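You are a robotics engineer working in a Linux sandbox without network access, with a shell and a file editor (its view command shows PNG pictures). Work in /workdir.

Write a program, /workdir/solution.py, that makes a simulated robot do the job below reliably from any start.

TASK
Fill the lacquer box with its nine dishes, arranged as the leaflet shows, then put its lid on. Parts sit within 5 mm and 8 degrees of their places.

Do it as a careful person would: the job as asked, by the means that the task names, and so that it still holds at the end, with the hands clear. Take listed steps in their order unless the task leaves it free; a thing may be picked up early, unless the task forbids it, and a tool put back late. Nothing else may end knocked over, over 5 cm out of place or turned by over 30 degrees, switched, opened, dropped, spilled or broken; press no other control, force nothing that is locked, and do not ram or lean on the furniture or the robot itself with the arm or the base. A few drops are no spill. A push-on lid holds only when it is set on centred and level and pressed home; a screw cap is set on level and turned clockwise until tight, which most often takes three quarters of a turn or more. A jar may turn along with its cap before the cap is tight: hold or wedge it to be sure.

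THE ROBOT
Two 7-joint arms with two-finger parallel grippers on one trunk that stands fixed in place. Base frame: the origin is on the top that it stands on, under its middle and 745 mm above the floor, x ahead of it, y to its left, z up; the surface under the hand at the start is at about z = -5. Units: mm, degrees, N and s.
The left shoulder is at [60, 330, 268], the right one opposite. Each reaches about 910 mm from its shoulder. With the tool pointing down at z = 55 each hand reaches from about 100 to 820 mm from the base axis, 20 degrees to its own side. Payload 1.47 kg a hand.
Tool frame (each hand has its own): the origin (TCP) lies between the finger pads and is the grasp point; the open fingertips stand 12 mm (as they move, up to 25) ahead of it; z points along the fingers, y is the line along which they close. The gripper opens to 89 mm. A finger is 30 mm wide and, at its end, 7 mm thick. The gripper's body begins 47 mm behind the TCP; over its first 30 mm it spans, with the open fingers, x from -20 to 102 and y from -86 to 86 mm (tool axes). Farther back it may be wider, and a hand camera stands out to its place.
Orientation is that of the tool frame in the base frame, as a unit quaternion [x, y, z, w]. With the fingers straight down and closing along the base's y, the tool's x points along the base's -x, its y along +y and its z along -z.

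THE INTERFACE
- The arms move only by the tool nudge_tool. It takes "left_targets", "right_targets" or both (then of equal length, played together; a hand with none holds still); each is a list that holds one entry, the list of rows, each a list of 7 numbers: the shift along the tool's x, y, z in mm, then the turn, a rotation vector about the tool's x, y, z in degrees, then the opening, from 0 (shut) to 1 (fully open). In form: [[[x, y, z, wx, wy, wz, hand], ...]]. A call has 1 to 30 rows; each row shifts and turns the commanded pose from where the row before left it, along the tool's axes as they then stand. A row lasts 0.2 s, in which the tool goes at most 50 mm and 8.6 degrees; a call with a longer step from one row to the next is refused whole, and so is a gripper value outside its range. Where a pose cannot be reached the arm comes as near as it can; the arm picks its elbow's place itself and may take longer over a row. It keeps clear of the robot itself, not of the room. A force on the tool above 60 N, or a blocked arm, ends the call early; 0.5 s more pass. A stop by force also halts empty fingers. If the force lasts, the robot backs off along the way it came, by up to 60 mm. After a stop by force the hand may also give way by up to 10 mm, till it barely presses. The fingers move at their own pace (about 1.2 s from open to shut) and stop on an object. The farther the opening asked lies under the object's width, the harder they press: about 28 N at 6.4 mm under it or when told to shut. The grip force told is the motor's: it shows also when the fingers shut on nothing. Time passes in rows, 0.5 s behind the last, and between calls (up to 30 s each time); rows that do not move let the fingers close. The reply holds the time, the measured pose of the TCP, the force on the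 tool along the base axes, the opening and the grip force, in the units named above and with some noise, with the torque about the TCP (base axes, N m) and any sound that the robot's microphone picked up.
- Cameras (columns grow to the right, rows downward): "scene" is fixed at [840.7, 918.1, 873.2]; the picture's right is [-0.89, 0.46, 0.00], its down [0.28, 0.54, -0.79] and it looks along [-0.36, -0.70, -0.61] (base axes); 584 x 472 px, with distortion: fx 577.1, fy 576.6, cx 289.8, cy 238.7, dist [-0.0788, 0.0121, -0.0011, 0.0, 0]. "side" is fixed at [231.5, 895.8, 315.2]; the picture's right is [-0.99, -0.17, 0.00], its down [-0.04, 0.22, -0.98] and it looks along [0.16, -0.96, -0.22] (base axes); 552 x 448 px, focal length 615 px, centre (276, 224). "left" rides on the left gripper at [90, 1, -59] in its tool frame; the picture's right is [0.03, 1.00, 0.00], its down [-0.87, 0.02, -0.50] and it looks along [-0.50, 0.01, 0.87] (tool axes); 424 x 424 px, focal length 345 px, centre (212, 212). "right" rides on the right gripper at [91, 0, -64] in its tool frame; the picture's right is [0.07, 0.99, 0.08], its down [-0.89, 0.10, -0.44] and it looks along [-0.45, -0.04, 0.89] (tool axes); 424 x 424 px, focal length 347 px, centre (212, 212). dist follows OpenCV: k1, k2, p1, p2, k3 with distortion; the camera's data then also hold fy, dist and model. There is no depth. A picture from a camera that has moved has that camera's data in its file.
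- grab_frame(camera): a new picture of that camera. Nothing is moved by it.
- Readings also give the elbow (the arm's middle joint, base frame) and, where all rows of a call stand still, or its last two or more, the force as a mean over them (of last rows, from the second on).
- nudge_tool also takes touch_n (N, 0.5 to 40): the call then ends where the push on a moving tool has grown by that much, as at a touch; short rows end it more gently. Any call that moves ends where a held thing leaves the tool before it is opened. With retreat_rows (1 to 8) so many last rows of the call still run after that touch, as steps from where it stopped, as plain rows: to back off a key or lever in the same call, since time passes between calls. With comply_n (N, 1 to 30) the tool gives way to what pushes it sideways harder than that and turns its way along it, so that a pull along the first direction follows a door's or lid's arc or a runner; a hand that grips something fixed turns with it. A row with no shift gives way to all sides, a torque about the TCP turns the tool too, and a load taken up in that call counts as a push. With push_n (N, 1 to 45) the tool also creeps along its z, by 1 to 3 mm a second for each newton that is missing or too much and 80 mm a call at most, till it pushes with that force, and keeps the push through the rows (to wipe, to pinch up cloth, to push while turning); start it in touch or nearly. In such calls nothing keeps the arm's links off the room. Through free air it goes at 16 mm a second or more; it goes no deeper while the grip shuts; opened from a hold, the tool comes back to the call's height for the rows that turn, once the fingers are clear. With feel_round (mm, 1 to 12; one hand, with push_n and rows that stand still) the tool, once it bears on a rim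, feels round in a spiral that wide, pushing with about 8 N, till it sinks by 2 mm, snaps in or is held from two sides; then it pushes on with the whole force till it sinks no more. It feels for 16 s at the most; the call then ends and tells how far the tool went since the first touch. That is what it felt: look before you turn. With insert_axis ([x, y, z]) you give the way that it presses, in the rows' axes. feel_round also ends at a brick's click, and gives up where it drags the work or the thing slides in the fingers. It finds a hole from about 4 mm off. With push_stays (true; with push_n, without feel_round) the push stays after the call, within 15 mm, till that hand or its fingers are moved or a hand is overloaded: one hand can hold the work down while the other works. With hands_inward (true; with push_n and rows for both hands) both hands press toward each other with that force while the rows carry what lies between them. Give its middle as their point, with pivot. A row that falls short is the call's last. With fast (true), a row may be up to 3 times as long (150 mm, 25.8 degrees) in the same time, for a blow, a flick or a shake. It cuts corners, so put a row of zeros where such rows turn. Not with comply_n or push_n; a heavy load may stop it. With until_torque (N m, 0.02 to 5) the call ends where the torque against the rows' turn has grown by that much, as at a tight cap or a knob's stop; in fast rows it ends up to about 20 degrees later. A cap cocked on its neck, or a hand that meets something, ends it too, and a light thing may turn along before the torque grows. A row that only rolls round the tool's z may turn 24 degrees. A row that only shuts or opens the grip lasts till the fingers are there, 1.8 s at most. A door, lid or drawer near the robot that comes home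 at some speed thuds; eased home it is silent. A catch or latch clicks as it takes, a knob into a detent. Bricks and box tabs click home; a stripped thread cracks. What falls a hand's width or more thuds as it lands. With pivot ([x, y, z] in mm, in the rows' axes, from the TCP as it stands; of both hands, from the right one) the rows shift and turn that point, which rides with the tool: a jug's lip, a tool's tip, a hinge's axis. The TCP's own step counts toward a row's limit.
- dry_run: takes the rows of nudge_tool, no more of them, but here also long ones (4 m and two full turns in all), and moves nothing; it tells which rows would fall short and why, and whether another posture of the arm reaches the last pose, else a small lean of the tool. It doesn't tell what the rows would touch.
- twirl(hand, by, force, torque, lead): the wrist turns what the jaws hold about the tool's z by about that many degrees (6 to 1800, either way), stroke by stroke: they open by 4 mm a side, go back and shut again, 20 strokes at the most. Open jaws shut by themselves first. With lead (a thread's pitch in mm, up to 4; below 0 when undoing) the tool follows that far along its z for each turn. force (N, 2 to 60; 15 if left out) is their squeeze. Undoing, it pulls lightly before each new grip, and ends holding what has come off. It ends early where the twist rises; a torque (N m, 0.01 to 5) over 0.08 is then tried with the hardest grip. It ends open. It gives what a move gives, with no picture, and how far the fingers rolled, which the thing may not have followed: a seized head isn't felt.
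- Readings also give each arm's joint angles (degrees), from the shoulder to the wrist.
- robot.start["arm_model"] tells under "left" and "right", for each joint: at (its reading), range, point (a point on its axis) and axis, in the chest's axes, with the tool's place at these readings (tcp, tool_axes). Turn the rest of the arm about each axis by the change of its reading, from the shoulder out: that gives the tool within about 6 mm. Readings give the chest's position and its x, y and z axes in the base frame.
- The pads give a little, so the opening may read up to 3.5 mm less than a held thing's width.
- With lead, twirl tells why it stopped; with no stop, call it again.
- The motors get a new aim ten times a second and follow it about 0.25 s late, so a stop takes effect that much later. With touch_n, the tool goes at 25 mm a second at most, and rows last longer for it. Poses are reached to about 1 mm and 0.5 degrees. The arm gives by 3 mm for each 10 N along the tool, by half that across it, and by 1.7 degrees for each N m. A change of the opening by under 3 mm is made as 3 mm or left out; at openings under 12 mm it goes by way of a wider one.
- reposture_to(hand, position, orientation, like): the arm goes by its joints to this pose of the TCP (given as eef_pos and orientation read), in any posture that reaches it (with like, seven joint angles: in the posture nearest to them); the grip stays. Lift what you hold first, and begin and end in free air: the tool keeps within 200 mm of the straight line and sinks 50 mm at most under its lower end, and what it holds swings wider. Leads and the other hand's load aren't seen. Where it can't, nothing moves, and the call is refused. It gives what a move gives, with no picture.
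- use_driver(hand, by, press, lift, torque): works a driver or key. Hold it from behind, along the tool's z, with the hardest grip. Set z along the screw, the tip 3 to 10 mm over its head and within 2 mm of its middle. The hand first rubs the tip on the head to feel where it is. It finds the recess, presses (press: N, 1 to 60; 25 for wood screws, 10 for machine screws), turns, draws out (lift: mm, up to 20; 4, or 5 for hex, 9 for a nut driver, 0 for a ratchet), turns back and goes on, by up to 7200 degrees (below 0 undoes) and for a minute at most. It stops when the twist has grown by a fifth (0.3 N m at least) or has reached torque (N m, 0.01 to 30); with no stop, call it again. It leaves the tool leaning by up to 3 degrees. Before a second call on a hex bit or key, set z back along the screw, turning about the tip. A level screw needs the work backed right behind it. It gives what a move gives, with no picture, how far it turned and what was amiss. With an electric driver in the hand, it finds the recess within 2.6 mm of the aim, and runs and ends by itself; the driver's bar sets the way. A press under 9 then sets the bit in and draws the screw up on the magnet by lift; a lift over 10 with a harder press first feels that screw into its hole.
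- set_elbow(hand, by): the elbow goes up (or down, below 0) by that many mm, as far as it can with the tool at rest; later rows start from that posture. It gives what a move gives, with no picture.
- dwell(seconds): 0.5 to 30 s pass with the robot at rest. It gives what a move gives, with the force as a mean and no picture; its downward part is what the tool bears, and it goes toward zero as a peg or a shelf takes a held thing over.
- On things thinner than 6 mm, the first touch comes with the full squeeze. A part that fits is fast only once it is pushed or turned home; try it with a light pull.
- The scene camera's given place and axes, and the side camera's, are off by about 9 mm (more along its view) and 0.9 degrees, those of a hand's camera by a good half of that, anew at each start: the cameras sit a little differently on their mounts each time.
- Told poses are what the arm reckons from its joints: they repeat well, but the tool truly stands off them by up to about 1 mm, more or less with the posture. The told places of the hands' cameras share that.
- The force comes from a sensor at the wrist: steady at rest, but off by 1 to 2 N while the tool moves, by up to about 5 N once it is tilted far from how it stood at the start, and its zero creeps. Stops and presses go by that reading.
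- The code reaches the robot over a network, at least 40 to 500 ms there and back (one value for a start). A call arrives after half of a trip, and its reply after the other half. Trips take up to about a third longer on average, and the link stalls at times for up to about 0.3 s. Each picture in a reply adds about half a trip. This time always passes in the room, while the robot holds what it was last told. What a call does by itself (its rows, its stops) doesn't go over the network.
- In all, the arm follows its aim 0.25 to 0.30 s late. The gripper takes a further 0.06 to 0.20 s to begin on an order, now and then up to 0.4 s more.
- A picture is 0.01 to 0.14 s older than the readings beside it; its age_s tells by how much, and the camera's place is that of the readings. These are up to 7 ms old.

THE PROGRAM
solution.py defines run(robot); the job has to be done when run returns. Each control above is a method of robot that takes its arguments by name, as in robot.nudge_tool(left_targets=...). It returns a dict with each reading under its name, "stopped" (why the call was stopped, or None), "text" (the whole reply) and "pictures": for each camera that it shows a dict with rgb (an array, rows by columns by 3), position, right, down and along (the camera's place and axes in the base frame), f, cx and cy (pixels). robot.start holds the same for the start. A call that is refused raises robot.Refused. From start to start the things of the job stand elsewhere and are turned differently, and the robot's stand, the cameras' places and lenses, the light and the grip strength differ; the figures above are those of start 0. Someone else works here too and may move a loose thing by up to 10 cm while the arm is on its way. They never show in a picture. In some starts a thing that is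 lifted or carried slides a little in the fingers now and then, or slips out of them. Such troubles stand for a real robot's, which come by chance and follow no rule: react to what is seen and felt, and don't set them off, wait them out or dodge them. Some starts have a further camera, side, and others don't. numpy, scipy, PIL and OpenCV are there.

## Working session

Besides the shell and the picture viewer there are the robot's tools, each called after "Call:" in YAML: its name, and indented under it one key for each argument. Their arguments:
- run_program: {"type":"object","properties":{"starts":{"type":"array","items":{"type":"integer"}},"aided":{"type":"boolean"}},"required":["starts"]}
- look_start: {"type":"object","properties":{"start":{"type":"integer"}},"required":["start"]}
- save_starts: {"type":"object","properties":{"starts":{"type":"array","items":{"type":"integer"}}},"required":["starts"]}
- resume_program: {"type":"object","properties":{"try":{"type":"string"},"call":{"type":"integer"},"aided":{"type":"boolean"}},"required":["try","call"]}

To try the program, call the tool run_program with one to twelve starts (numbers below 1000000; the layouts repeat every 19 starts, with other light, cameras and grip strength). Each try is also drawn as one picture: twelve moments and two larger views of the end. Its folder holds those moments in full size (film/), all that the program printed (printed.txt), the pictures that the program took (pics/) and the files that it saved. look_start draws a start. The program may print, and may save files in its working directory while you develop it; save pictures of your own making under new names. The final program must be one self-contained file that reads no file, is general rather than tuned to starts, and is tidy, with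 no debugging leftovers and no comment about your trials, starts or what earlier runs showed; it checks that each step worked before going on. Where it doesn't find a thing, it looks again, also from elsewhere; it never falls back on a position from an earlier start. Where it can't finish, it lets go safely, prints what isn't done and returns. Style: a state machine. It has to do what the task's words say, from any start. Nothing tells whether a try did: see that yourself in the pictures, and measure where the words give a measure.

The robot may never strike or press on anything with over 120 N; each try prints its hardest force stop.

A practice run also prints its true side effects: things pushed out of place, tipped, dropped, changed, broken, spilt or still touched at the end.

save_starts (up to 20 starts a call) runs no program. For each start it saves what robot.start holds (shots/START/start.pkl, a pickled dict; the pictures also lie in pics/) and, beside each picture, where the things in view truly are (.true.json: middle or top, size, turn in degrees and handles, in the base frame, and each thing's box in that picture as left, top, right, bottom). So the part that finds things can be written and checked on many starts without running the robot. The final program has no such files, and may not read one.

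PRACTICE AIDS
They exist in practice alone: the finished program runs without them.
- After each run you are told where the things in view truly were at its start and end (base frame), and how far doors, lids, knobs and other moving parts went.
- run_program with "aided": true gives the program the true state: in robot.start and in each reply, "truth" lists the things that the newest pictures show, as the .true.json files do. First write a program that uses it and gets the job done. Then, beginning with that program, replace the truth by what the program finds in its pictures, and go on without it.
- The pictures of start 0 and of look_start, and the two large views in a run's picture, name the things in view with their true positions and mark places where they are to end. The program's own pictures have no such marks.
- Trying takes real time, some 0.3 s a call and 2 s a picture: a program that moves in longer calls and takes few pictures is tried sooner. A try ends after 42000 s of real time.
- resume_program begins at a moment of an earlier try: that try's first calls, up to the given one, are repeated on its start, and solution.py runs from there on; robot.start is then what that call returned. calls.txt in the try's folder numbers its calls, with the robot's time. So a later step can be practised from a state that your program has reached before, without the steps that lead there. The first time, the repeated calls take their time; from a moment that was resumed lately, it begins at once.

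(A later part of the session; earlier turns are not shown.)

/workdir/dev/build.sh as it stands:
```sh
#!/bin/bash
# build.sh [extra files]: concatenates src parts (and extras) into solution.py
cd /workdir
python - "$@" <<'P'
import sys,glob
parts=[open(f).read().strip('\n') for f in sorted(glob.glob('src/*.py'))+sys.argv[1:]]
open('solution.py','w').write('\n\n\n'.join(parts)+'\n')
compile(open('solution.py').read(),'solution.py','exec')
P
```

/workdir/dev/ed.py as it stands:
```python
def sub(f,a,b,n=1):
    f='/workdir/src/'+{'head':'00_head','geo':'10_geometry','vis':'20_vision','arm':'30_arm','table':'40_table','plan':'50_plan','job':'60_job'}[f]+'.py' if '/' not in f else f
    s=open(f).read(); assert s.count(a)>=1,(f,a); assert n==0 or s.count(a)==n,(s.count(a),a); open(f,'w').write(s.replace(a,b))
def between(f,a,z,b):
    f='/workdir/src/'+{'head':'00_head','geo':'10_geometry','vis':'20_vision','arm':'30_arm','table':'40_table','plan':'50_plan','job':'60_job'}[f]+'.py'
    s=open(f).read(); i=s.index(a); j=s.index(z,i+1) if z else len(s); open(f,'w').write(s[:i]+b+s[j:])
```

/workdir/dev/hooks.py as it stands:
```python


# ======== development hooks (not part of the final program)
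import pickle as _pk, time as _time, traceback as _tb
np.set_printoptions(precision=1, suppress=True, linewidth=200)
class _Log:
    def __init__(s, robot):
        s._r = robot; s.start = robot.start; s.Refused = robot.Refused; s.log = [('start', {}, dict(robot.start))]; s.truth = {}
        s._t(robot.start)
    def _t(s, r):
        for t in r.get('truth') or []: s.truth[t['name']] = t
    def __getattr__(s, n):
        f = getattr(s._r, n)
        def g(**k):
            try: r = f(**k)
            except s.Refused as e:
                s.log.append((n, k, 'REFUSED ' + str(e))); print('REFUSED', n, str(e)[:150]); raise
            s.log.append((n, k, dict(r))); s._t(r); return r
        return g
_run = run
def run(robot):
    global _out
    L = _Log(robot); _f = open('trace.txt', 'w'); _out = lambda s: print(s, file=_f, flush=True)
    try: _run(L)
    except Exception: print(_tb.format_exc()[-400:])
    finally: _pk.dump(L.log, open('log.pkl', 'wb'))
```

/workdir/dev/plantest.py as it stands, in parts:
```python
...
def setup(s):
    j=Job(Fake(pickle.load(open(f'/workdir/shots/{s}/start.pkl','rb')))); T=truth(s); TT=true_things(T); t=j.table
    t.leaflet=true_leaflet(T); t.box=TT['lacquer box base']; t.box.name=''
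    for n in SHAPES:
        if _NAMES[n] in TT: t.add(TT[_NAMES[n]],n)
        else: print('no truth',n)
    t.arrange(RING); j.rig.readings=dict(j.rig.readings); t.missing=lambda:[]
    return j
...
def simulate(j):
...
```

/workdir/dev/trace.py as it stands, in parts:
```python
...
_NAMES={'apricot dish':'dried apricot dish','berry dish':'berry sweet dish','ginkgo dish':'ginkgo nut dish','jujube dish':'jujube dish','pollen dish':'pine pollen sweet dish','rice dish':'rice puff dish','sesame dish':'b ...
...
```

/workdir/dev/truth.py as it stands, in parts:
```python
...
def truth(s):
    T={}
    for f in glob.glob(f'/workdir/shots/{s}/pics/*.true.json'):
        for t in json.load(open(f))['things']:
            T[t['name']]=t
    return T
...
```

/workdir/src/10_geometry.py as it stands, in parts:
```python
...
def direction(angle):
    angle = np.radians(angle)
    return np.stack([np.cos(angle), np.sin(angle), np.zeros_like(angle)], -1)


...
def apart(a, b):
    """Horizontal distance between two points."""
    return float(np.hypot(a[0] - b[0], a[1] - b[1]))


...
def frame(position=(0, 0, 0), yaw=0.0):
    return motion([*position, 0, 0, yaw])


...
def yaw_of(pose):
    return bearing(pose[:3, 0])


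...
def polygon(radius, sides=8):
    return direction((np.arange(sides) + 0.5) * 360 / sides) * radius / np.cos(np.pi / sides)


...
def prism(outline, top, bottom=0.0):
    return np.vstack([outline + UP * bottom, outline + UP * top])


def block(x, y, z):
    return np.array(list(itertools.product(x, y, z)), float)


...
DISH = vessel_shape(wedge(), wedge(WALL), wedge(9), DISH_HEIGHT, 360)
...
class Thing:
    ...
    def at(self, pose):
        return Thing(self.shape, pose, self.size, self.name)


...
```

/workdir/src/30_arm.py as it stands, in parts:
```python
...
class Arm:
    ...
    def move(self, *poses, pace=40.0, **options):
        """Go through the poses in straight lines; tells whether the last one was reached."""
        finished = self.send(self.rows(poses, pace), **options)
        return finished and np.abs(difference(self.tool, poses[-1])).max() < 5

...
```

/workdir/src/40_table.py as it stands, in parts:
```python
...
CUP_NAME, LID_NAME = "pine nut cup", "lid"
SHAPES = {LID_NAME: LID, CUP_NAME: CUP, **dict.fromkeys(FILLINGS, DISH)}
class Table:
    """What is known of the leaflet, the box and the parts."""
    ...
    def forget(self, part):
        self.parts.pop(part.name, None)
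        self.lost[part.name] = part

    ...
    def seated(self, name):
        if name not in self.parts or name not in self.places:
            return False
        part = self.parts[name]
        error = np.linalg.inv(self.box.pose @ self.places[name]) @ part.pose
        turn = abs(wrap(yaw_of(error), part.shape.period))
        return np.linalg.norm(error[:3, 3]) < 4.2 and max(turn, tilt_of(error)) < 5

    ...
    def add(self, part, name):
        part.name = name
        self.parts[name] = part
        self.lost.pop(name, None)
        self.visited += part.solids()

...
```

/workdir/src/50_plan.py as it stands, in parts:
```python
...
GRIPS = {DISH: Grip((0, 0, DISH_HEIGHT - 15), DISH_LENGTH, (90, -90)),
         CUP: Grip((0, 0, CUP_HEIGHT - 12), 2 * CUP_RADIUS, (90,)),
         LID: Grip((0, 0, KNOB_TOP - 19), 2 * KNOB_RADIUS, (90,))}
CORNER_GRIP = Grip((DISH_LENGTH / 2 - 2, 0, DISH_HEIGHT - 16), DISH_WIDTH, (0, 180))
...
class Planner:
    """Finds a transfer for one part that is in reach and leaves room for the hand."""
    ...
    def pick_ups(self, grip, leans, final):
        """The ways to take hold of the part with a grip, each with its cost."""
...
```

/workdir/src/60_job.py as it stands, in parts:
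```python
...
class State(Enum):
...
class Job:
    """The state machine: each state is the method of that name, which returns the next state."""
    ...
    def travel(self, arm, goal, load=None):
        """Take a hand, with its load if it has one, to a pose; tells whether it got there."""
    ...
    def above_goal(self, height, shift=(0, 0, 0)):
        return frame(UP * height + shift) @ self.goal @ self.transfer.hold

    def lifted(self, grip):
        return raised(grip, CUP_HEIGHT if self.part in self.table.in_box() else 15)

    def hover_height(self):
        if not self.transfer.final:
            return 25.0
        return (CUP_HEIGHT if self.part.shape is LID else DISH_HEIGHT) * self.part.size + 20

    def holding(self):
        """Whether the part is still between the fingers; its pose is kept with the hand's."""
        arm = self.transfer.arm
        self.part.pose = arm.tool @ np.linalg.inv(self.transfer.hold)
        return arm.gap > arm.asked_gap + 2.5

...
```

View /workdir/view/a.png

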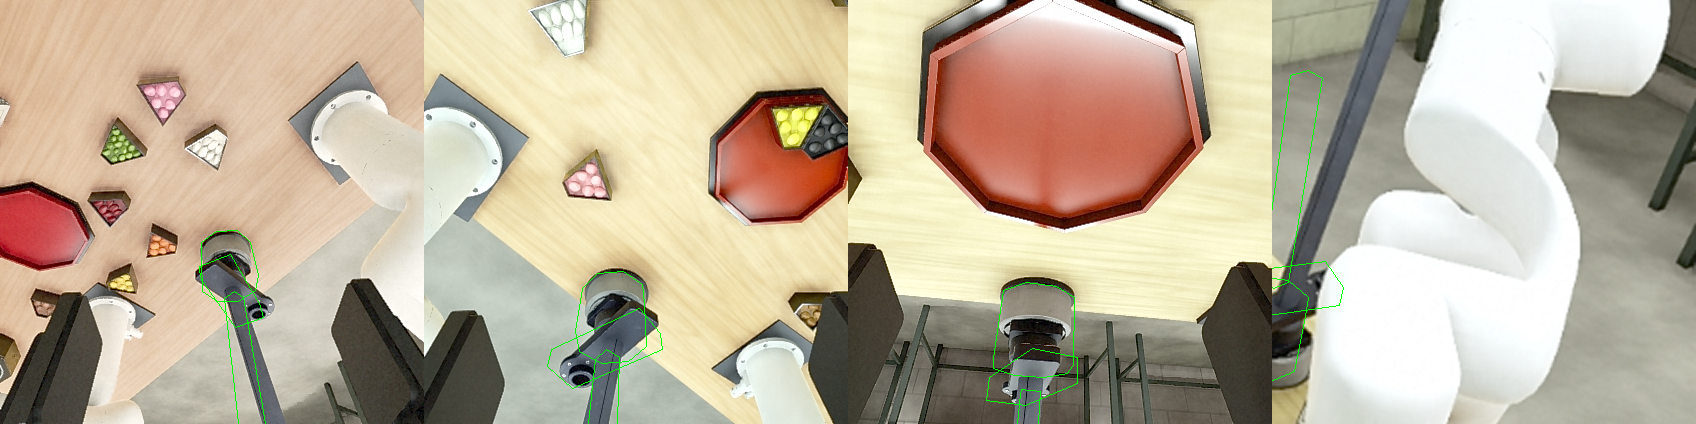

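```bash
cd /workdir/dev; cat > e1.py <<'E'
from ed import *
between('arm','MAST = [','def hand_pose','''MAST = [prism(polygon(52), 95), block([-95, 70], [-32, 32], [90, 128]),
        np.vstack([block([-25, 15], [-18, 18], [120]), block([-160, -90], [-18, 18], [900])])]


''')
E
python e1.py; cat > t.py <<'E'
from plantest import *
j=setup(8); simulate(j); t=j.table; p=t.parts['jujube dish']
for n in('lid','pine nut cup','jujube dish'): t.parts[n].pose=setup(8).table.parts[n].pose
P=Planner(j.rig,t,p,set())
print([(round(float(c),1),x.key[0][0],*x.key[2:4]) for g in(GRIPS[DISH],CORNER_GRIP) for c,x in P.pick_ups(g,range(-60,61,10),False)])
rng=np.random.default_rng(0); bad=[]; N=0
while N<150:
    q=rng.uniform([-10,0],[230,480])
    if apart(q,(60,330))<120 or apart(q,(0,0))<110 or min(apart(q,(60,330)),apart(q,(0,0)))>170: continue
    N+=1; p.pose=frame([*q,t.level],rng.uniform(0,360)); t.parts['lid'].pose=frame([400,600,t.level]); P=Planner(j.rig,t,p,set())
    n=len([1 for g in(GRIPS[DISH],CORNER_GRIP) for c,x in P.pick_ups(g,range(-60,61,10),False)])
    if n<3: bad.append((*map(int,q),int(yaw_of(p.pose)),n))
print(bad)
E
python t.py
```

```text
[(6.3, 'l', 90, 60), (4.4, 'l', -90, 50), (6.7, 'r', -90, 60), (2.6, 'l', 180, -30)]
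[(50, 100, -134, 0)]
```

```bash
cd /workdir/dev; cat > exp5.py <<'E'
# practice only: drop parts on purpose and save what the search then sees
_carry=Job.carry; _D=[]; _G=set(); _R={}
def _c(s):
    rng=_R.setdefault('r',np.random.default_rng(int(s.table.box.size*1e5))); first=_R.setdefault('n',rng.integers(1,6))
    T=s.table
    if not s.transfer.final or sum(T.seated(n) for n in T.places)<first: return _carry(s)
    arm=s.transfer.arm; arm.move(s.lifted(arm.tool),pace=8)
    for _ in range(100):
        spot=T.box.position+direction(rng.uniform(0,360))*rng.uniform(20,125)
        if all(apart(spot,T.parts[n].position)>85 for n in _G): break
    g=s.above_goal(s.hover_height()); g[:2,3]=spot[:2]; g=g@frame(yaw=rng.uniform(-30,30)); d=direction(rng.uniform(0,360))
    s.travel(arm,frame(-d*30)@g,s.part); arm.asked_gap=s.transfer.width+12
    arm.move(frame(d*30)@g,pace=20); s.holding(); T.forget(s.part); _R['job']=s
    return State.RECOVER
Job.carry=_c
_seated=Table.seated
Table.seated=lambda s,n:n in _G or n==LID_NAME or _seated(s,n)
def _ff(s,name,views):
    if len(views)<3: return
    import pickle
    t=_R['job'].rig.robot.truth[_NAMES[name]]
    pack=lambda p:(p.name,p.pose,p.size)
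    _D.append(dict(name=name,truth=t,lost=pack(s.lost[name]),parts=[pack(p) for p in s.parts.values()],box=pack(s.box),leaflet=(s.leaflet.pose,s.leaflet.width),places=s.places,
        views=[dict(v.__dict__,rgb=v.rgb.astype(np.uint8),mount=v.mount.error) for v in views]))
    pickle.dump(_D,open('drops.pkl','wb'))
    s.add(s.lost[name].at(frame([*t['centre'][:2],t['foot_top_z'][1]-SHAPES[name].height],t['yaw'])),name); _G.add(name)
Table.find_fallen=_ff
E
cd ..; dev/build.sh dev/exp5.py dev/trace.py dev/hooks.py
```

```text
(no output)
```

Call:
run_program:
  starts: [47,48,49,50,52,53]
  aided: true

```text
start 47: the program ran to its end; ended at 635 s after 364 calls; force stops 0; side effects: none; picture: runs/019_start47/film.png
truly, at the start (base frame, mm): lacquer box base middle [281.0, -47.0, 10.0], turned -86.0 degrees; jujube dish middle [437.0, -376.0, 15.0], turned -2.0 degrees; rice puff dish middle [217.0, -335.0, 15.0], turned 32.0 degrees; ginkgo nut dish middle [477.0, -104.0, 15.0], turned -111.0 degrees; dried apricot dish middle [270.0, 299.0, 15.0], turned 136.0 degrees; black sesame sweet dish middle [478.0, 134.0, 15.0], turned -175.0 degrees; pine pollen sweet dish middle [474.0, 28.0, 15.0], turned -153.0 degrees; berry sweet dish middle [317.0, -270.0, 15.0], turned -67.0 degrees; walnut dish middle [515.0, -267.0, 15.0], turned 160.0 degrees; pine nut cup middle [212.0, 176.0, 23.0], turned 143.0 degrees; lacquer box lid middle [479.0, 313.0, 41.0], turned -84.0 degrees; lacquer box leaflet middle [703.0, -134.0, 139.0], turned -86.0 degrees
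truly, at the end (base frame, mm): lacquer box base middle [281.0, -47.0, 10.0], turned -86.0 degrees; jujube dish middle [437.0, -376.0, 15.0], turned -2.0 degrees; rice puff dish middle [217.0, -335.0, 15.0], turned 32.0 degrees; ginkgo nut dish middle [173.0, 47.0, 22.0], turned -124.0 degrees; dried apricot dish middle [322.0, 3.0, 58.0], turned -58.0 degrees; black sesame sweet dish middle [341.0, -45.0, 24.0], turned 5.0 degrees; pine pollen sweet dish middle [324.0, 1.0, 24.0], turned 49.0 degrees; berry sweet dish middle [257.0, -173.0, 28.0], turned 94.0 degrees; walnut dish middle [445.0, 95.0, 15.0], turned 160.0 degrees; pine nut cup middle [212.0, 176.0, 23.0], turned 143.0 degrees; lacquer box lid middle [564.0, 333.0, 41.0], turned -85.0 degrees
Found no way to put the sesame dish in its place.
Not in place: pine nut cup, jujube dish, rice dish, sesame dish, walnut dish

start 48: the program ran to its end; ended at 757 s after 408 calls; force stops 0; side effects: none; picture: runs/019_start48/film.png
truly, at the start (base frame, mm): lacquer box base middle [314.0, 21.0, 4.0], turned 67.0 degrees; jujube dish middle [434.0, -80.0, 9.0], turned -7.0 degrees; rice puff dish middle [311.0, -195.0, 9.0], turned -122.0 degrees; ginkgo nut dish middle [508.0, 153.0, 9.0], turned -17.0 degrees; dried apricot dish middle [375.0, -319.0, 9.0], turned -113.0 degrees; black sesame sweet dish middle [385.0, 289.0, 9.0], turned -59.0 degrees; pine pollen sweet dish middle [197.0, -140.0, 9.0], turned 140.0 degrees; berry sweet dish middle [465.0, -236.0, 9.0], turned -58.0 degrees; walnut dish middle [367.0, 153.0, 9.0], turned 22.0 degrees; pine nut cup middle [368.0, 383.0, 16.0], turned -62.0 degrees; lacquer box lid middle [587.0, 372.0, 32.0], turned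 146.0 degrees; lacquer box leaflet middle [684.0, -45.0, 137.0], turned -102.0 degrees
truly, at the end (base frame, mm): lacquer box base middle [314.0, 21.0, 4.0], turned 68.0 degrees; jujube dish middle [401.0, -190.0, 9.0], turned -6.0 degrees; rice puff dish middle [278.0, 13.0, 17.0], turned -173.0 degrees; ginkgo nut dish middle [295.0, -33.0, 17.0], turned -113.0 degrees; dried apricot dish middle [337.0, -32.0, 17.0], turned -68.0 degrees; black sesame sweet dish middle [368.0, 0.0, 17.0], turned -22.0 degrees; pine pollen sweet dish middle [368.0, 44.0, 17.0], turned 23.0 degrees; berry sweet dish middle [359.0, -19.0, 47.0], turned 90.0 degrees; walnut dish middle [204.0, 110.0, 22.0], turned 145.0 degrees; pine nut cup middle [368.0, 383.0, 16.0], turned -62.0 degrees; lacquer box lid middle [587.0, 372.0, 32.0], turned 146.0 degrees
Found no way to put the jujube dish in its place.
Not in place: pine nut cup, jujube dish

start 49: the program ran to its end; ended at 1033 s after 475 calls; force stops 0; side effects: none; picture: runs/019_start49/film.png
truly, at the start (base frame, mm): lacquer box base middle [346.0, -111.0, 6.0], turned -139.0 degrees; jujube dish middle [375.0, 322.0, 12.0], turned 160.0 degrees; rice puff dish middle [595.0, -319.0, 12.0], turned -156.0 degrees; ginkgo nut dish middle [199.0, -404.0, 12.0], turned -34.0 degrees; dried apricot dish middle [153.0, 109.0, 12.0], turned 19.0 degrees; black sesame sweet dish middle [585.0, -223.0, 12.0], turned -146.0 degrees; pine pollen sweet dish middle [146.0, 194.0, 12.0], turned 66.0 degrees; berry sweet dish middle [540.0, 45.0, 12.0], turned -111.0 degrees; walnut dish middle [430.0, -319.0, 12.0], turned 150.0 degrees; pine nut cup middle [463.0, -489.0, 20.0], turned 16.0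 degrees; lacquer box lid middle [574.0, 314.0, 37.0], turned 64.0 degrees; lacquer box leaflet middle [742.0, -168.0, 127.0], turned -78.0 degrees
truly, at the end (base frame, mm): lacquer box base middle [347.0, -111.0, 6.0], turned -139.0 degrees; jujube dish middle [375.0, 322.0, 12.0], turned 160.0 degrees; rice puff dish middle [595.0, -319.0, 12.0], turned -156.0 degrees; ginkgo nut dish middle [327.0, -71.0, 27.0], turned -131.0 degrees; dried apricot dish middle [388.0, -159.0, 20.0], turned -49.0 degrees; black sesame sweet dish middle [410.0, -115.0, 20.0], turned -4.0 degrees; pine pollen sweet dish middle [395.0, -70.0, 20.0], turned 41.0 degrees; berry sweet dish middle [325.0, 65.0, 12.0], turned -82.0 degrees; walnut dish middle [430.0, -319.0, 12.0], turned 150.0 degrees; pine nut cup middle [463.0, -489.0, 20.0], turned 16.0 degrees; lacquer box lid middle [574.0, 314.0, 37.0], turned 64.0 degrees
Found no way to put the berry dish in its place.
Not in place: pine nut cup, berry dish, jujube dish, rice dish, walnut dish

start 50: the program ran to its end; ended at 473 s after 270 calls; force stops 0; side effects: none; picture: runs/019_start50/film.png
truly, at the start (base frame, mm): lacquer box base middle [469.0, -79.0, 3.0], turned -171.0 degrees; jujube dish middle [190.0, 130.0, 8.0], turned 169.0 degrees; rice puff dish middle [573.0, -475.0, 8.0], turned -161.0 degrees; ginkgo nut dish middle [224.0, -32.0, 8.0], turned 148.0 degrees; dried apricot dish middle [625.0, -283.0, 8.0], turned -162.0 degrees; black sesame sweet dish middle [533.0, 123.0, 8.0], turned 114.0 degrees; pine pollen sweet dish middle [259.0, -362.0, 8.0], turned -126.0 degrees; berry sweet dish middle [400.0, -422.0, 8.0], turned 31.0 degrees; walnut dish middle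 [232.0, -140.0, 8.0], turned 170.0 degrees; pine nut cup middle [506.0, -305.0, 16.0], turned 30.0 degrees; lacquer box lid middle [514.0, 292.0, 33.0], turned -120.0 degrees; lacquer box leaflet middle [733.0, -48.0, 117.0], turned -75.0 degrees
truly, at the end (base frame, mm): lacquer box base middle [470.0, -79.0, 3.0], turned -171.0 degrees; jujube dish middle [190.0, 130.0, 8.0], turned 169.0 degrees; rice puff dish middle [573.0, -475.0, 8.0], turned -161.0 degrees; ginkgo nut dish middle [224.0, -32.0, 8.0], turned 148.0 degrees; dried apricot dish middle [625.0, -283.0, 8.0], turned -162.0 degrees; black sesame sweet dish middle [447.0, 96.0, 8.0], turned 113.0 degrees; pine pollen sweet dish middle [489.0, -66.0, 16.0], turned 93.0 degrees; berry sweet dish middle [400.0, -422.0, 8.0], turned 31.0 degrees; walnut dish middle [232.0, -140.0, 8.0], turned 170.0 degrees; pine nut cup middle [506.0, -305.0, 16.0], turned 30.0 degrees; lacquer box lid middle [514.0, 292.0, 33.0], turned -120.0 degrees
Found no way to put the sesame dish in its place.
Not in place: pine nut cup, apricot dish, berry dish, ginkgo dish, jujube dish, rice dish, sesame dish, walnut dish

start 52: the program ran to its end; ended at 760 s after 353 calls; force stops 0; side effects: none; picture: runs/019_start52/film.png
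truly, at the start (base frame, mm): lacquer box base middle [270.0, -25.0, 10.0], turned -102.0 degrees; jujube dish middle [350.0, -230.0, 16.0], turned -109.0 degrees; rice puff dish middle [518.0, 83.0, 16.0], turned 116.0 degrees; ginkgo nut dish middle [442.0, -190.0, 16.0], turned 55.0 degrees; dried apricot dish middle [467.0, 213.0, 16.0], turned 179.0 degrees; black sesame sweet dish middle [217.0, 215.0, 16.0], turned 143.0 degrees; pine pollen sweet dish middle [503.0, -69.0, 16.0], turned 88.0 degrees; berry sweet dish middle [403.0, 132.0, 16.0], turned -82.0 degrees; walnut dish middle [292.0, -398.0, 16.0], turned -22.0 degrees; pine nut cup middle [225.0, -207.0, 24.0], turned -64.0 degrees; lacquer box lid middle [692.0, 294.0, 42.0], turned -24.0 degrees; lacquer box leaflet middle [680.0, -93.0, 135.0], turned -100.0 degrees
truly, at the end (base frame, mm): lacquer box base middle [270.0, -25.0, 10.0], turned -102.0 degrees; jujube dish middle [350.0, -230.0, 16.0], turned -109.0 degrees; rice puff dish middle [518.0, 83.0, 16.0], turned 116.0 degrees; ginkgo nut dish middle [258.0, -88.0, 24.0], turned -103.0 degrees; dried apricot dish middle [306.0, -79.0, 24.0], turned -58.0 degrees; black sesame sweet dish middle [332.0, -40.0, 24.0], turned -13.0 degrees; pine pollen sweet dish middle [323.0, 10.0, 24.0], turned 33.0 degrees; berry sweet dish middle [218.0, -46.0, 24.0], turned 109.0 degrees; walnut dish middle [476.0, -68.0, 16.0], turned -21.0 degrees; pine nut cup middle [225.0, -207.0, 24.0], turned -64.0 degrees; lacquer box lid middle [692.0, 294.0, 42.0], turned -24.0 degrees
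Found no way to put the walnut dish in its place.
Not in place: pine nut cup, jujube dish, rice dish, walnut dish

start 53: the program ran to its end; ended at 614 s after 325 calls; force stops 8, the hardest at 81 N; side effects: none; picture: runs/019_start53/film.png
truly, at the start (base frame, mm): lacquer box base middle [317.0, 121.0, 4.0], turned -142.0 degrees; jujube dish middle [489.0, 442.0, 10.0], turned -52.0 degrees; rice puff dish middle [390.0, -50.0, 10.0], turned -33.0 degrees; ginkgo nut dish middle [133.0, 87.0, 10.0], turned 19.0 degrees; dried apricot dish middle [223.0, -35.0, 10.0], turned 128.0 degrees; black sesame sweet dish middle [166.0, -177.0, 10.0], turned 104.0 degrees; pine pollen sweet dish middle [488.0, 196.0, 10.0], turned -137.0 degrees; berry sweet dish middle [418.0, 316.0, 10.0], turned -142.0 degrees; walnut dish middle [539.0, 298.0, 10.0], turned -135.0 degrees; pine nut cup middle [78.0, 158.0, 18.0], turned 87.0 degrees; lacquer box lid middle [725.0, 183.0, 36.0], turned 41.0 degrees; lacquer box leaflet middle [428.0, -235.0, 122.0], turned -140.0 degrees
truly, at the end (base frame, mm): lacquer box base middle [317.0, 121.0, 4.0], turned -142.0 degrees; jujube dish middle [489.0, 442.0, 10.0], turned -52.0 degrees; rice puff dish middle [390.0, -50.0, 10.0], turned -33.0 degrees; ginkgo nut dish middle [267.0, 80.0, 19.0], turned -142.0 degrees; dried apricot dish middle [310.0, 57.0, 19.0], turned -97.0 degrees; black sesame sweet dish middle [357.0, 71.0, 19.0], turned -52.0 degrees; pine pollen sweet dish middle [380.0, 113.0, 19.0], turned -7.0 degrees; berry sweet dish middle [250.0, 150.0, 27.0], turned 17.0 degrees; walnut dish middle [539.0, 298.0, 10.0], turned -135.0 degrees; pine nut cup middle [78.0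, 158.0, 18.0], turned 87.0 degrees; lacquer box lid middle [725.0, 183.0, 36.0], turned 41.0 degrees; shed crock middle [50.0, -566.0, 72.0], turned -139.0 degrees
Not found: berry dish
Not in place: pine nut cup, berry dish, jujube dish, rice dish, walnut dish
```

```bash
cd /workdir/runs; f(){ sed 's/  */ /g; s/\. / /g' 019_start$1/trace.txt; }; echo 53; f 53 | grep -o '^[0-9]* [0-9]*s [a-z_]*>[A-Z]*\|![a-z]* short[^!]*' | grep -B1 '!' | cut -c1-170 | head -24; echo 50; f 50 | sed -n '5,24p' | cut -c1-170; echo 52; f 52 | tail -8 | cut -c1-200; ls 019*/drops.pkl
```

```text
53
142 260s carry>RECOV
!left short[-0.5 0 0 0 0.3 -0.1] at[-56.7 382.2 92.6 -18 0.1 0 ] stopped in row 12 (left hand): the held thing left the tool; the comma 
--
315 583s search>FINIS
!right short[-133.9 52.5 57.6 4.4 5.9 -39.4] at[-65 300 430 144 -0 0.] stopped in row 8 (right hand): the force on the tool passed its limit 
!right short[-91.4 -32.8 39.3 8.6 8.4 -1.2] at[-65 300 430 144 -0 0.] stopped in row 7 (right hand): the force on the tool passed its limit 
!right short[-71.3 -39 35.5 8.3 8.5 6.4] at[-65 300 430 144 -0 0.] stopped in row 4 (right hand): the force on the tool passed its limit 
!right short[ 10.2 191.7 43.8 5.7 10.2 -26.1] at[-10 450 430 144 -0 0.] stopped in row 7 (right hand): the force on the tool passed its limit 
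!right short[ 0.9 163.7 52.9 7.6 13.2 -22.8] at[-10 450 430 144 -0 0.] stopped in row 4 (right hand): the force on the tool passed its limit 
!right short[ -7.2 135.4 56.3 9 14.9 -19.5] at[-10 450 430 144 -0 0.] stopped in row 5 (right hand): the force on the tool passed its limit 
!right short[ 235.8 82.4 -114.3 -2.8 9.6 -54.4] at[ 28.1 264.5 596.7 140.4 -4.7 -5.4] stopped in row 6 (right hand): the force on the tool passed its limit 
!right short[267.5 62.4 -94.1 -1.6 6.8 -62.4] at[ 34.1 269.1 587.6 140.8 -3.2 -3.1] stopped in row 4 (right hand): the force on the tool passed its limit cpu10
50
70 129s choose>APPRO == pollen dish ('right', 0, 90, -10, False) tilt 0 
74 144s approach>GRIP po0.77 po0.76 terr[ 0.4 -0.3 -1 0.6] 
80 153s align>LOWER po0.78 po0.79 slid[ 0.3 -1.8 0.8 -0.5 -0 -0.2] terr[ 0 -0.5 0.2 -0.4]tilt1 box terr[-0.1 0.7 -1 0.6] 
83 158s lower>RELEA [-331 -15.9 -6.9 -179.9 0.1] touch6.3
88 167s inspect>CHOOS 0.77 0.77 [-331 -16.1 -7.4 -179.9 0 ] terr[ 0.6 -0.9 -1 -0.3] worst 0.0 
88 167s choose>APPRO == pollen dish ('right', 0, 90, 0, True) tilt 0 
91 171s approach>GRIP po0.84 po0.84 terr[ 0.7 -0.1 -1 0 ] 
98 187s carry>RECOV 
100 190s recover>SEARC 
112 214s search>CHOOS pin[ 507 -306] juj[190 129] ses[533 122] ber[ 400 -424] wal[ 232 -140] apr[ 626 -283] gin[223 -32] ric[ 575 -476] 
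112 214s choose>APPRO == sesame dish ('left', 0, 90, 0, False) tilt 0 
121 235s approach>GRIP se0.90 se0.90 terr[-0.1 -0.3 -1 0.6] 
127 244s align>LOWER se0.88 se0.87 slid[ 0.1 -0.8 -0.1 -0.2 0.2 -0.3] terr[ 0.2 -1.3 -0.8 0 ]tilt1 box terr[ 0.5 0.8 -1 0.5] 
130 249s lower>RELEA [-55.1 176 -8.1 104.4 0.4] touch5.5
134 256s inspect>CHOOS 0.74 0.74 po0.81 po0.81 [-56.5 176.1 -7.4 104.6 0 ] terr[-0.1 -1.2 -1 -0.1] worst 38.5 
134 256s choose>APPRO == sesame dish ('left', 0, -90, 10, False) tilt 0 
138 263s approach>GRIP se0.85 se0.85 terr[-0.8 0.2 -1 0.4] 
144 273s align>LOWER se0.83 se0.84 slid[-0.1 0.3 -0 0.6 -0 0.2] terr[-0.8 1 -1.2 0 ] box terr[-0.3 1 -1 0.3] 
147 278s lower>RELEA [-135.1 158.6 -7.3 104.3 0.2] touch5.8
151 284s inspect>CHOOS 0.76 0.75 po0.80 po0.80 [-134 158.6 -7.4 104.3 0 ] terr[-0.2 0.7 -1 0.6] worst 38.1 
52
333 716s inspect>CHOOS 0.78 0.78 se0.76 se0.77 gi0.86 gi0.87 ap0.71 ap0.71 po0.71 po0.71 be0.83 be0.82 [-257.8 -84.4 -7.8 -144 0 ] terr[ 0.8 -1.1 0.4 -0.6] worst 105.3 
333 716s choose>APPRO == walnut dish ('right', 0, 90, 0, False) tilt 0 
336 721s approach>GRIP wa0.82 wa0.81 terr[ 0.4 -0.7 0.4 -0.4] 
342 734s align>LOWER wa0.84 wa0.84 slid[ 0.4 -1.1 0.3 -0.7 -0.1 -0.3] terr[ 0.9 -1.8 -0.1 -0.1] box terr[ 1.1 0.1 0.4 -0.6] 
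345 740s lower>RELEA [-210.3 -150.5 -7.6 -143.9 0.2] touch6.2
349 748s inspect>CHOOS 0.78 0.78 se0.76 se0.76 gi0.86 gi0.86 ap0.73 ap0.72 po0.75 po0.75 be0.82 be0.82 [-210.3 -150.4 -7.8 -143.9 0 ] terr[ 0.5 -1.8 0.4 -0.5] worst 105.2 
349 748s choose>FINIS 
353 760s finish>END 
019_start47/drops.pkl
019_start48/drops.pkl
019_start49/drops.pkl
019_start50/drops.pkl
019_start52/drops.pkl
```

View /workdir/runs/019_start53/film.png

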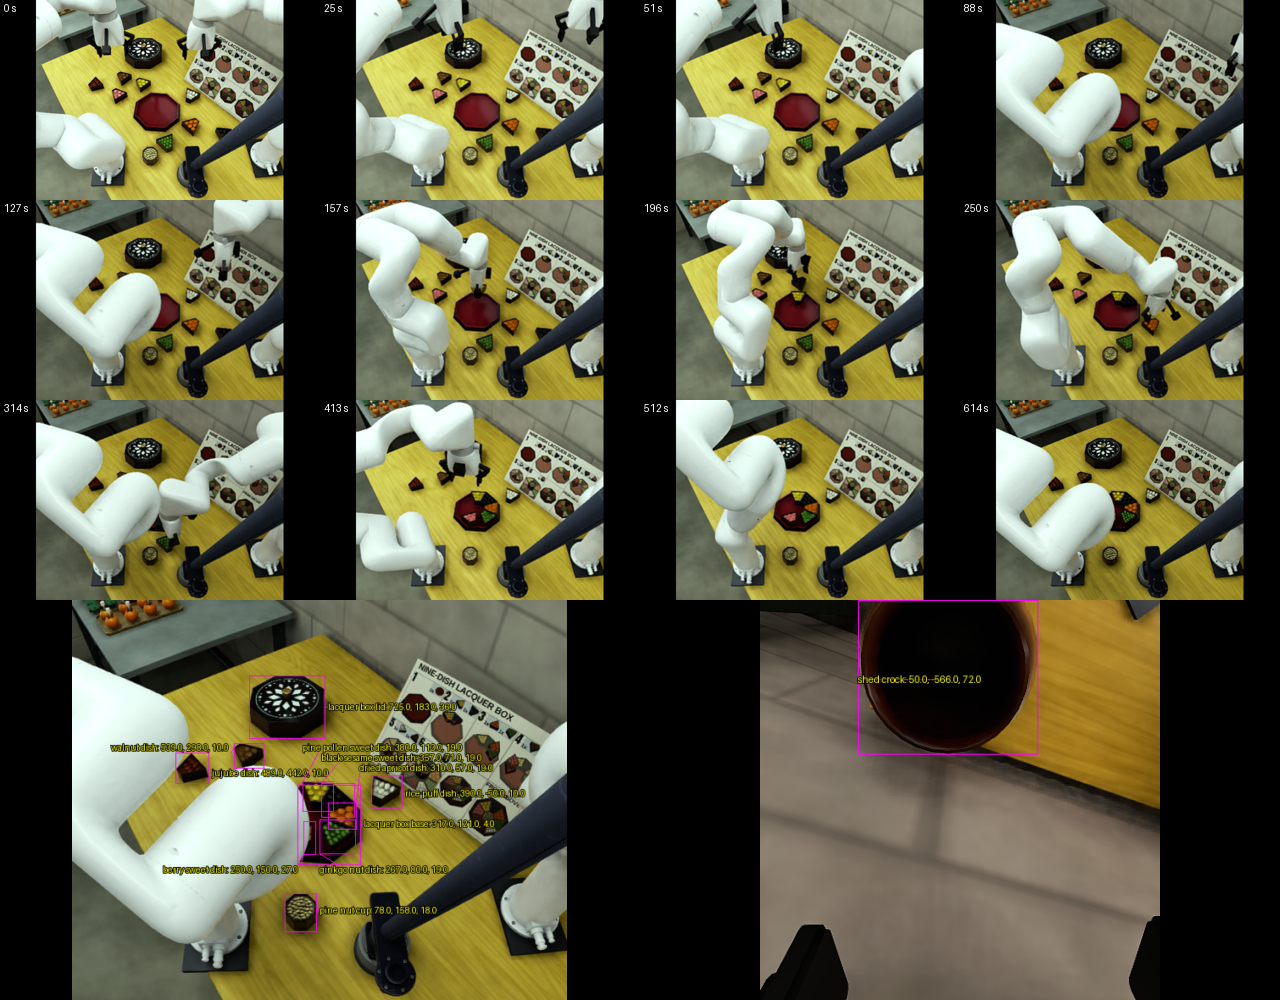

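```bash
cd /workdir && wc -l src/*.py dev/*.py && cat src/00_head.py src/10_geometry.py
```

```text
    37 src/00_head.py
   225 src/10_geometry.py
   412 src/20_vision.py
   309 src/30_arm.py
   186 src/40_table.py
   105 src/50_plan.py
   377 src/60_job.py
    12 dev/calls.py
    38 dev/common.py
     6 dev/e1.py
     6 dev/ed.py
    22 dev/ev.py
    42 dev/exp1.py
    35 dev/exp2.py
    36 dev/exp3.py
     6 dev/exp4.py
    27 dev/exp5.py
    45 dev/gen3.py
    74 dev/geom.py
    26 dev/hooks.py
    31 dev/kin.py
    19 dev/leaf.py
    12 dev/mont.py
    57 dev/off.py
    35 dev/plantest.py
    19 dev/reach.py
    30 dev/replay.py
    19 dev/sm.py
    13 dev/t.py
    20 dev/tonedata.py
    46 dev/trace.py
    30 dev/truth.py
     8 dev/wire.py
  2365 total
"""Fill the lacquer box with its nine dishes as the leaflet shows, then put the lid on.

The hand cameras survey the table, read the leaflet and calibrate themselves on the box. Each part
is then located, gripped, measured in the hand, lowered into its place by touch and checked.
Units are mm, degrees and N; poses are 4x4 matrices in the robot's base frame.
"""
import contextlib
import itertools
from collections import Counter, defaultdict
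from dataclasses import dataclass, replace
from enum import Enum, auto

import cv2
import numpy as np
from scipy.ndimage import maximum_filter1d
from scipy.optimize import least_squares, linear_sum_assignment
from scipy.spatial import ConvexHull
from scipy.spatial.distance import cdist
from scipy.spatial.transform import Rotation

# The set at nominal size; the actual size is measured. Octagons are given from middle to flat.
BOX_FOOT, BOX_FOOT_HEIGHT, BOX_FLOOR = 104.0, 7.0, 7.5
RIM_OUTER, RIM_INNER, RIM_HEIGHT = 96.0, 91.0, 21.0
DISH_LENGTH, DISH_WIDTH, DISH_HEIGHT, WALL = 58.4, 72.5, 32.0, 2.1
CUP_RADIUS, CUP_HEIGHT = 29.0, 47.0
LID_RADIUS, LID_HEIGHT, KNOB_RADIUS, KNOB_TOP = 101.5, 57.0, 13.0, 81.0
RING_RADIUS = 60.5

# Lightness, redness and yellowness of each wedge's filling.
FILLINGS = {
    "apricot dish": (-0.02, 0.35, 0.3), "berry dish": (0.01, 0.26, -0.23),
    "ginkgo dish": (-0.26, -0.37, 0.32), "jujube dish": (-0.49, 0.58, -0.04),
    "pollen dish": (0.13, -0.06, 0.33), "rice dish": (0.17, -0.13, -0.16),
    "sesame dish": (-0.77, -0.11, -0.12), "walnut dish": (-0.31, 0.18, 0.09),
}
# The order of the leaflet's steps, as slots counted clockwise from the top of its drawing.
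SLOT_ORDER = (7, 0, 1, 2, 6, 5, 3, 4)
# ---------------------------------------------------------------- geometry

UP = np.array([0.0, 0.0, 1.0])


def wrap(angle, period=360.0):
    return (angle + period / 2) % period - period / 2


def direction(angle):
    angle = np.radians(angle)
    return np.stack([np.cos(angle), np.sin(angle), np.zeros_like(angle)], -1)


def bearing(vector):
    return np.degrees(np.arctan2(vector[1], vector[0]))


def unit(vectors):
    return vectors / (np.linalg.norm(vectors, axis=-1, keepdims=True) + 1e-12)


def apart(a, b):
    """Horizontal distance between two points."""
    return float(np.hypot(a[0] - b[0], a[1] - b[1]))


def motion(step):
    """The pose for a shift (first three numbers) and a rotation vector (last three)."""
    pose = np.eye(4)
    pose[:3, :3] = cv2.Rodrigues(np.radians(np.asarray(step[3:6], float)))[0]
    pose[:3, 3] = step[:3]
    return pose


def frame(position=(0, 0, 0), yaw=0.0):
    return motion([*position, 0, 0, yaw])


def pose_from(position, axes):
    pose = frame(position)
    pose[:3, :3] = Rotation.from_matrix(np.transpose(axes)).as_matrix()
    return pose


def difference(a, b):
    """The shift and turn, in the axes of pose a, that lead to pose b."""
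    step = np.linalg.inv(a) @ b
    return np.r_[step[:3, 3], Rotation.from_matrix(step[:3, :3]).as_rotvec(degrees=True)]


def transform(pose, points):
    return np.asarray(points) @ pose[:3, :3].T + pose[:3, 3]


def raised(pose, height):
    return frame(UP * height) @ pose


def backed(pose, distance):
    return pose @ frame(-UP * distance)


def yaw_of(pose):
    return bearing(pose[:3, 0])


def tilt_of(pose):
    return np.degrees(np.arccos(np.clip(pose[2, 2], -1, 1)))


def polygon(radius, sides=8):
    return direction((np.arange(sides) + 0.5) * 360 / sides) * radius / np.cos(np.pi / sides)


def wedge(inset=0.0):
    """A dish's outline, its wide side toward +x."""
    x = DISH_LENGTH / 2 - inset
    wide = DISH_WIDTH / 2 - inset * (np.tan(np.pi / 8) + 1 / np.cos(np.pi / 8))
    narrow = wide - 2 * x * np.tan(np.pi / 8)
    return np.array([[x, -wide, 0], [x, wide, 0], [-x, narrow, 0], [-x, -narrow, 0]])


def prism(outline, top, bottom=0.0):
    return np.vstack([outline + UP * bottom, outline + UP * top])


def block(x, y, z):
    return np.array(list(itertools.product(x, y, z)), float)


def padded(corners, margin):
    """The corners of a convex solid that is grown by a margin."""
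    return (corners[:, None] + margin * np.vstack([np.eye(3), -np.eye(3)])).reshape(-1, 3)


def outside(corners, points):
    """How far points lie beyond a convex solid as seen from above; negative within it."""
    lines = ConvexHull(corners[:, :2]).equations
    return (points[..., :2] @ lines[:, :2].T + lines[:, 2]).max(-1)


def hidden_by(corners, points, eye, margin):
    """Which points a convex solid, grown by a margin, hides from the eye."""
    planes = ConvexHull(corners).equations
    start = points @ planes[:, :3].T + planes[:, 3] - margin
    slope = (eye - points) @ planes[:, :3].T + 1e-9
    cut = -start / slope
    return np.where(slope < 0, cut, 0).max(1) < np.where(slope > 0, cut, 1).min(1)


# ---------------------------------------------------------------- models of the things

class Shape:
    """An upright prism as points on its edges, each with its direction and its two faces."""

    def __init__(self, outline, height, period, spacing):
        self.outline, self.height, self.period, self.spacing = outline, height, period, spacing
        self.foot = outline
        self.solids = [prism(outline, height)]
        self.edges = np.zeros((0, 4, 3))
        self.add_loop(outline, height, UP, 1)

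    @property
    def radius(self):
        return np.linalg.norm(self.foot, axis=1).max()

    def add_edge(self, a, b, face, other_face):
        count = max(2, round(np.linalg.norm(b - a) / self.spacing))
        rows = [[a + (b - a) * (i + 0.7) / (count + 0.4), unit(b - a), face, other_face]
                for i in range(count)]
        self.edges = np.vstack([self.edges, rows])

    def add_loop(self, outline, z, face, wall):
        """A level loop of edges; wall is 1 for an outer wall, -1 for an inner one, 0 for inlay."""
        for a, b in zip(outline, np.roll(outline, -1, 0)):
            side = wall * np.cross(unit(b - a), UP) if wall else face
            self.add_edge(a + UP * z, b + UP * z, face, side)

    def add_walls(self):
        self.add_loop(self.outline, 0, -UP, 1)
        normals = np.cross(unit(np.roll(self.outline, -1, 0) - self.outline), UP)
        for corner, face, other_face in zip(self.outline, normals, np.roll(normals, 1, 0)):
            self.add_edge(corner, corner + UP * self.height, face, other_face)


def vessel_shape(outline, inner, filling, height, period):
    shape = Shape(outline, height, period, 4.5)
    shape.add_loop(inner, height, UP, -1)
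    shape.add_walls()
    grid = block(np.arange(-36, 37, 2), np.arange(-36, 37, 2), [height - 3])
    shape.filling = grid[outside(filling, grid) < 0]
    return shape


def box_shape():
    shape = Shape(polygon(RIM_OUTER), RIM_HEIGHT, 45, 7.0)
    shape.foot = polygon(BOX_FOOT)
    shape.add_loop(polygon(RIM_INNER), RIM_HEIGHT, UP, -1)
    shape.add_loop(shape.foot, BOX_FOOT_HEIGHT, UP, 1)
    shape.add_loop(shape.foot, 0, -UP, 1)
    return shape


def lid_shape():
    shape = Shape(polygon(LID_RADIUS), LID_HEIGHT, 45, 7.0)
    shape.add_walls()
    shape.solids.append(prism(polygon(KNOB_RADIUS + 1), KNOB_TOP, LID_HEIGHT))
    petals = ((0, 17.7, 37.3, 53.2, 10.4), (22.5, 44.5, 58.0, 67.6, 6.4))
    for (turn, near, middle, far, width), i in itertools.product(petals, range(8)):
        kite = [[near, 0, 0], [middle, -width, 0], [far, 0, 0], [middle, width, 0]]
        shape.add_loop(transform(frame(yaw=turn + 45 * i), kite), LID_HEIGHT, UP, 0)
    return shape


DISH = vessel_shape(wedge(), wedge(WALL), wedge(9), DISH_HEIGHT, 360)
CUP = vessel_shape(polygon(CUP_RADIUS), polygon(CUP_RADIUS - WALL), polygon(20), CUP_HEIGHT, 45)
BOX, LID = box_shape(), lid_shape()


class Thing:
    """A part of the set. Its pose is that of the middle of its underside."""

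    def __init__(self, shape, pose, size, name=""):
        self.shape, self.pose, self.size, self.name = shape, pose, size, name
        self.quality, self.tone = 0.0, None

    @property
    def position(self):
        return self.pose[:3, 3]

    def points(self, nominal):
        return transform(self.pose, np.asarray(nominal) * self.size)

    def solids(self):
        return [self.points(corners) for corners in self.shape.solids]

    def at(self, pose):
        return Thing(self.shape, pose, self.size, self.name)


class Leaflet:
    """The standing card. Its pose is that of the middle of its lower edge, x facing the back."""

    ASPECT, LEAN, DEPTH = 0.73, np.radians(30), 0.46
    RING = 0.365, 0.16

    def __init__(self, pose, width):
        self.pose, self.width = pose, width

    def points(self, across, up):
        """Places on the page, in page widths: right of the middle and up from the lower edge."""
        across, up = np.broadcast_arrays(across, up)
        local = np.stack([up * np.sin(self.LEAN), -across, up * np.cos(self.LEAN)], -1)
        return transform(self.pose, local * self.width)

    def solids(self):
        page = self.points([-0.5, 0.5, -0.5, 0.5], [0, 0, self.ASPECT, self.ASPECT])
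        strut = transform(self.pose, block([self.DEPTH], [-0.5, 0.5], [0]) * self.width)
        return [np.vstack([page, strut])]

    def wall(self):
        """All that lies behind the leaflet, which is taken to be a wall."""
        behind = self.DEPTH * self.width + 50
        return transform(self.pose, block([behind, 900], [-1500, 1500], [0, 1500]))
```

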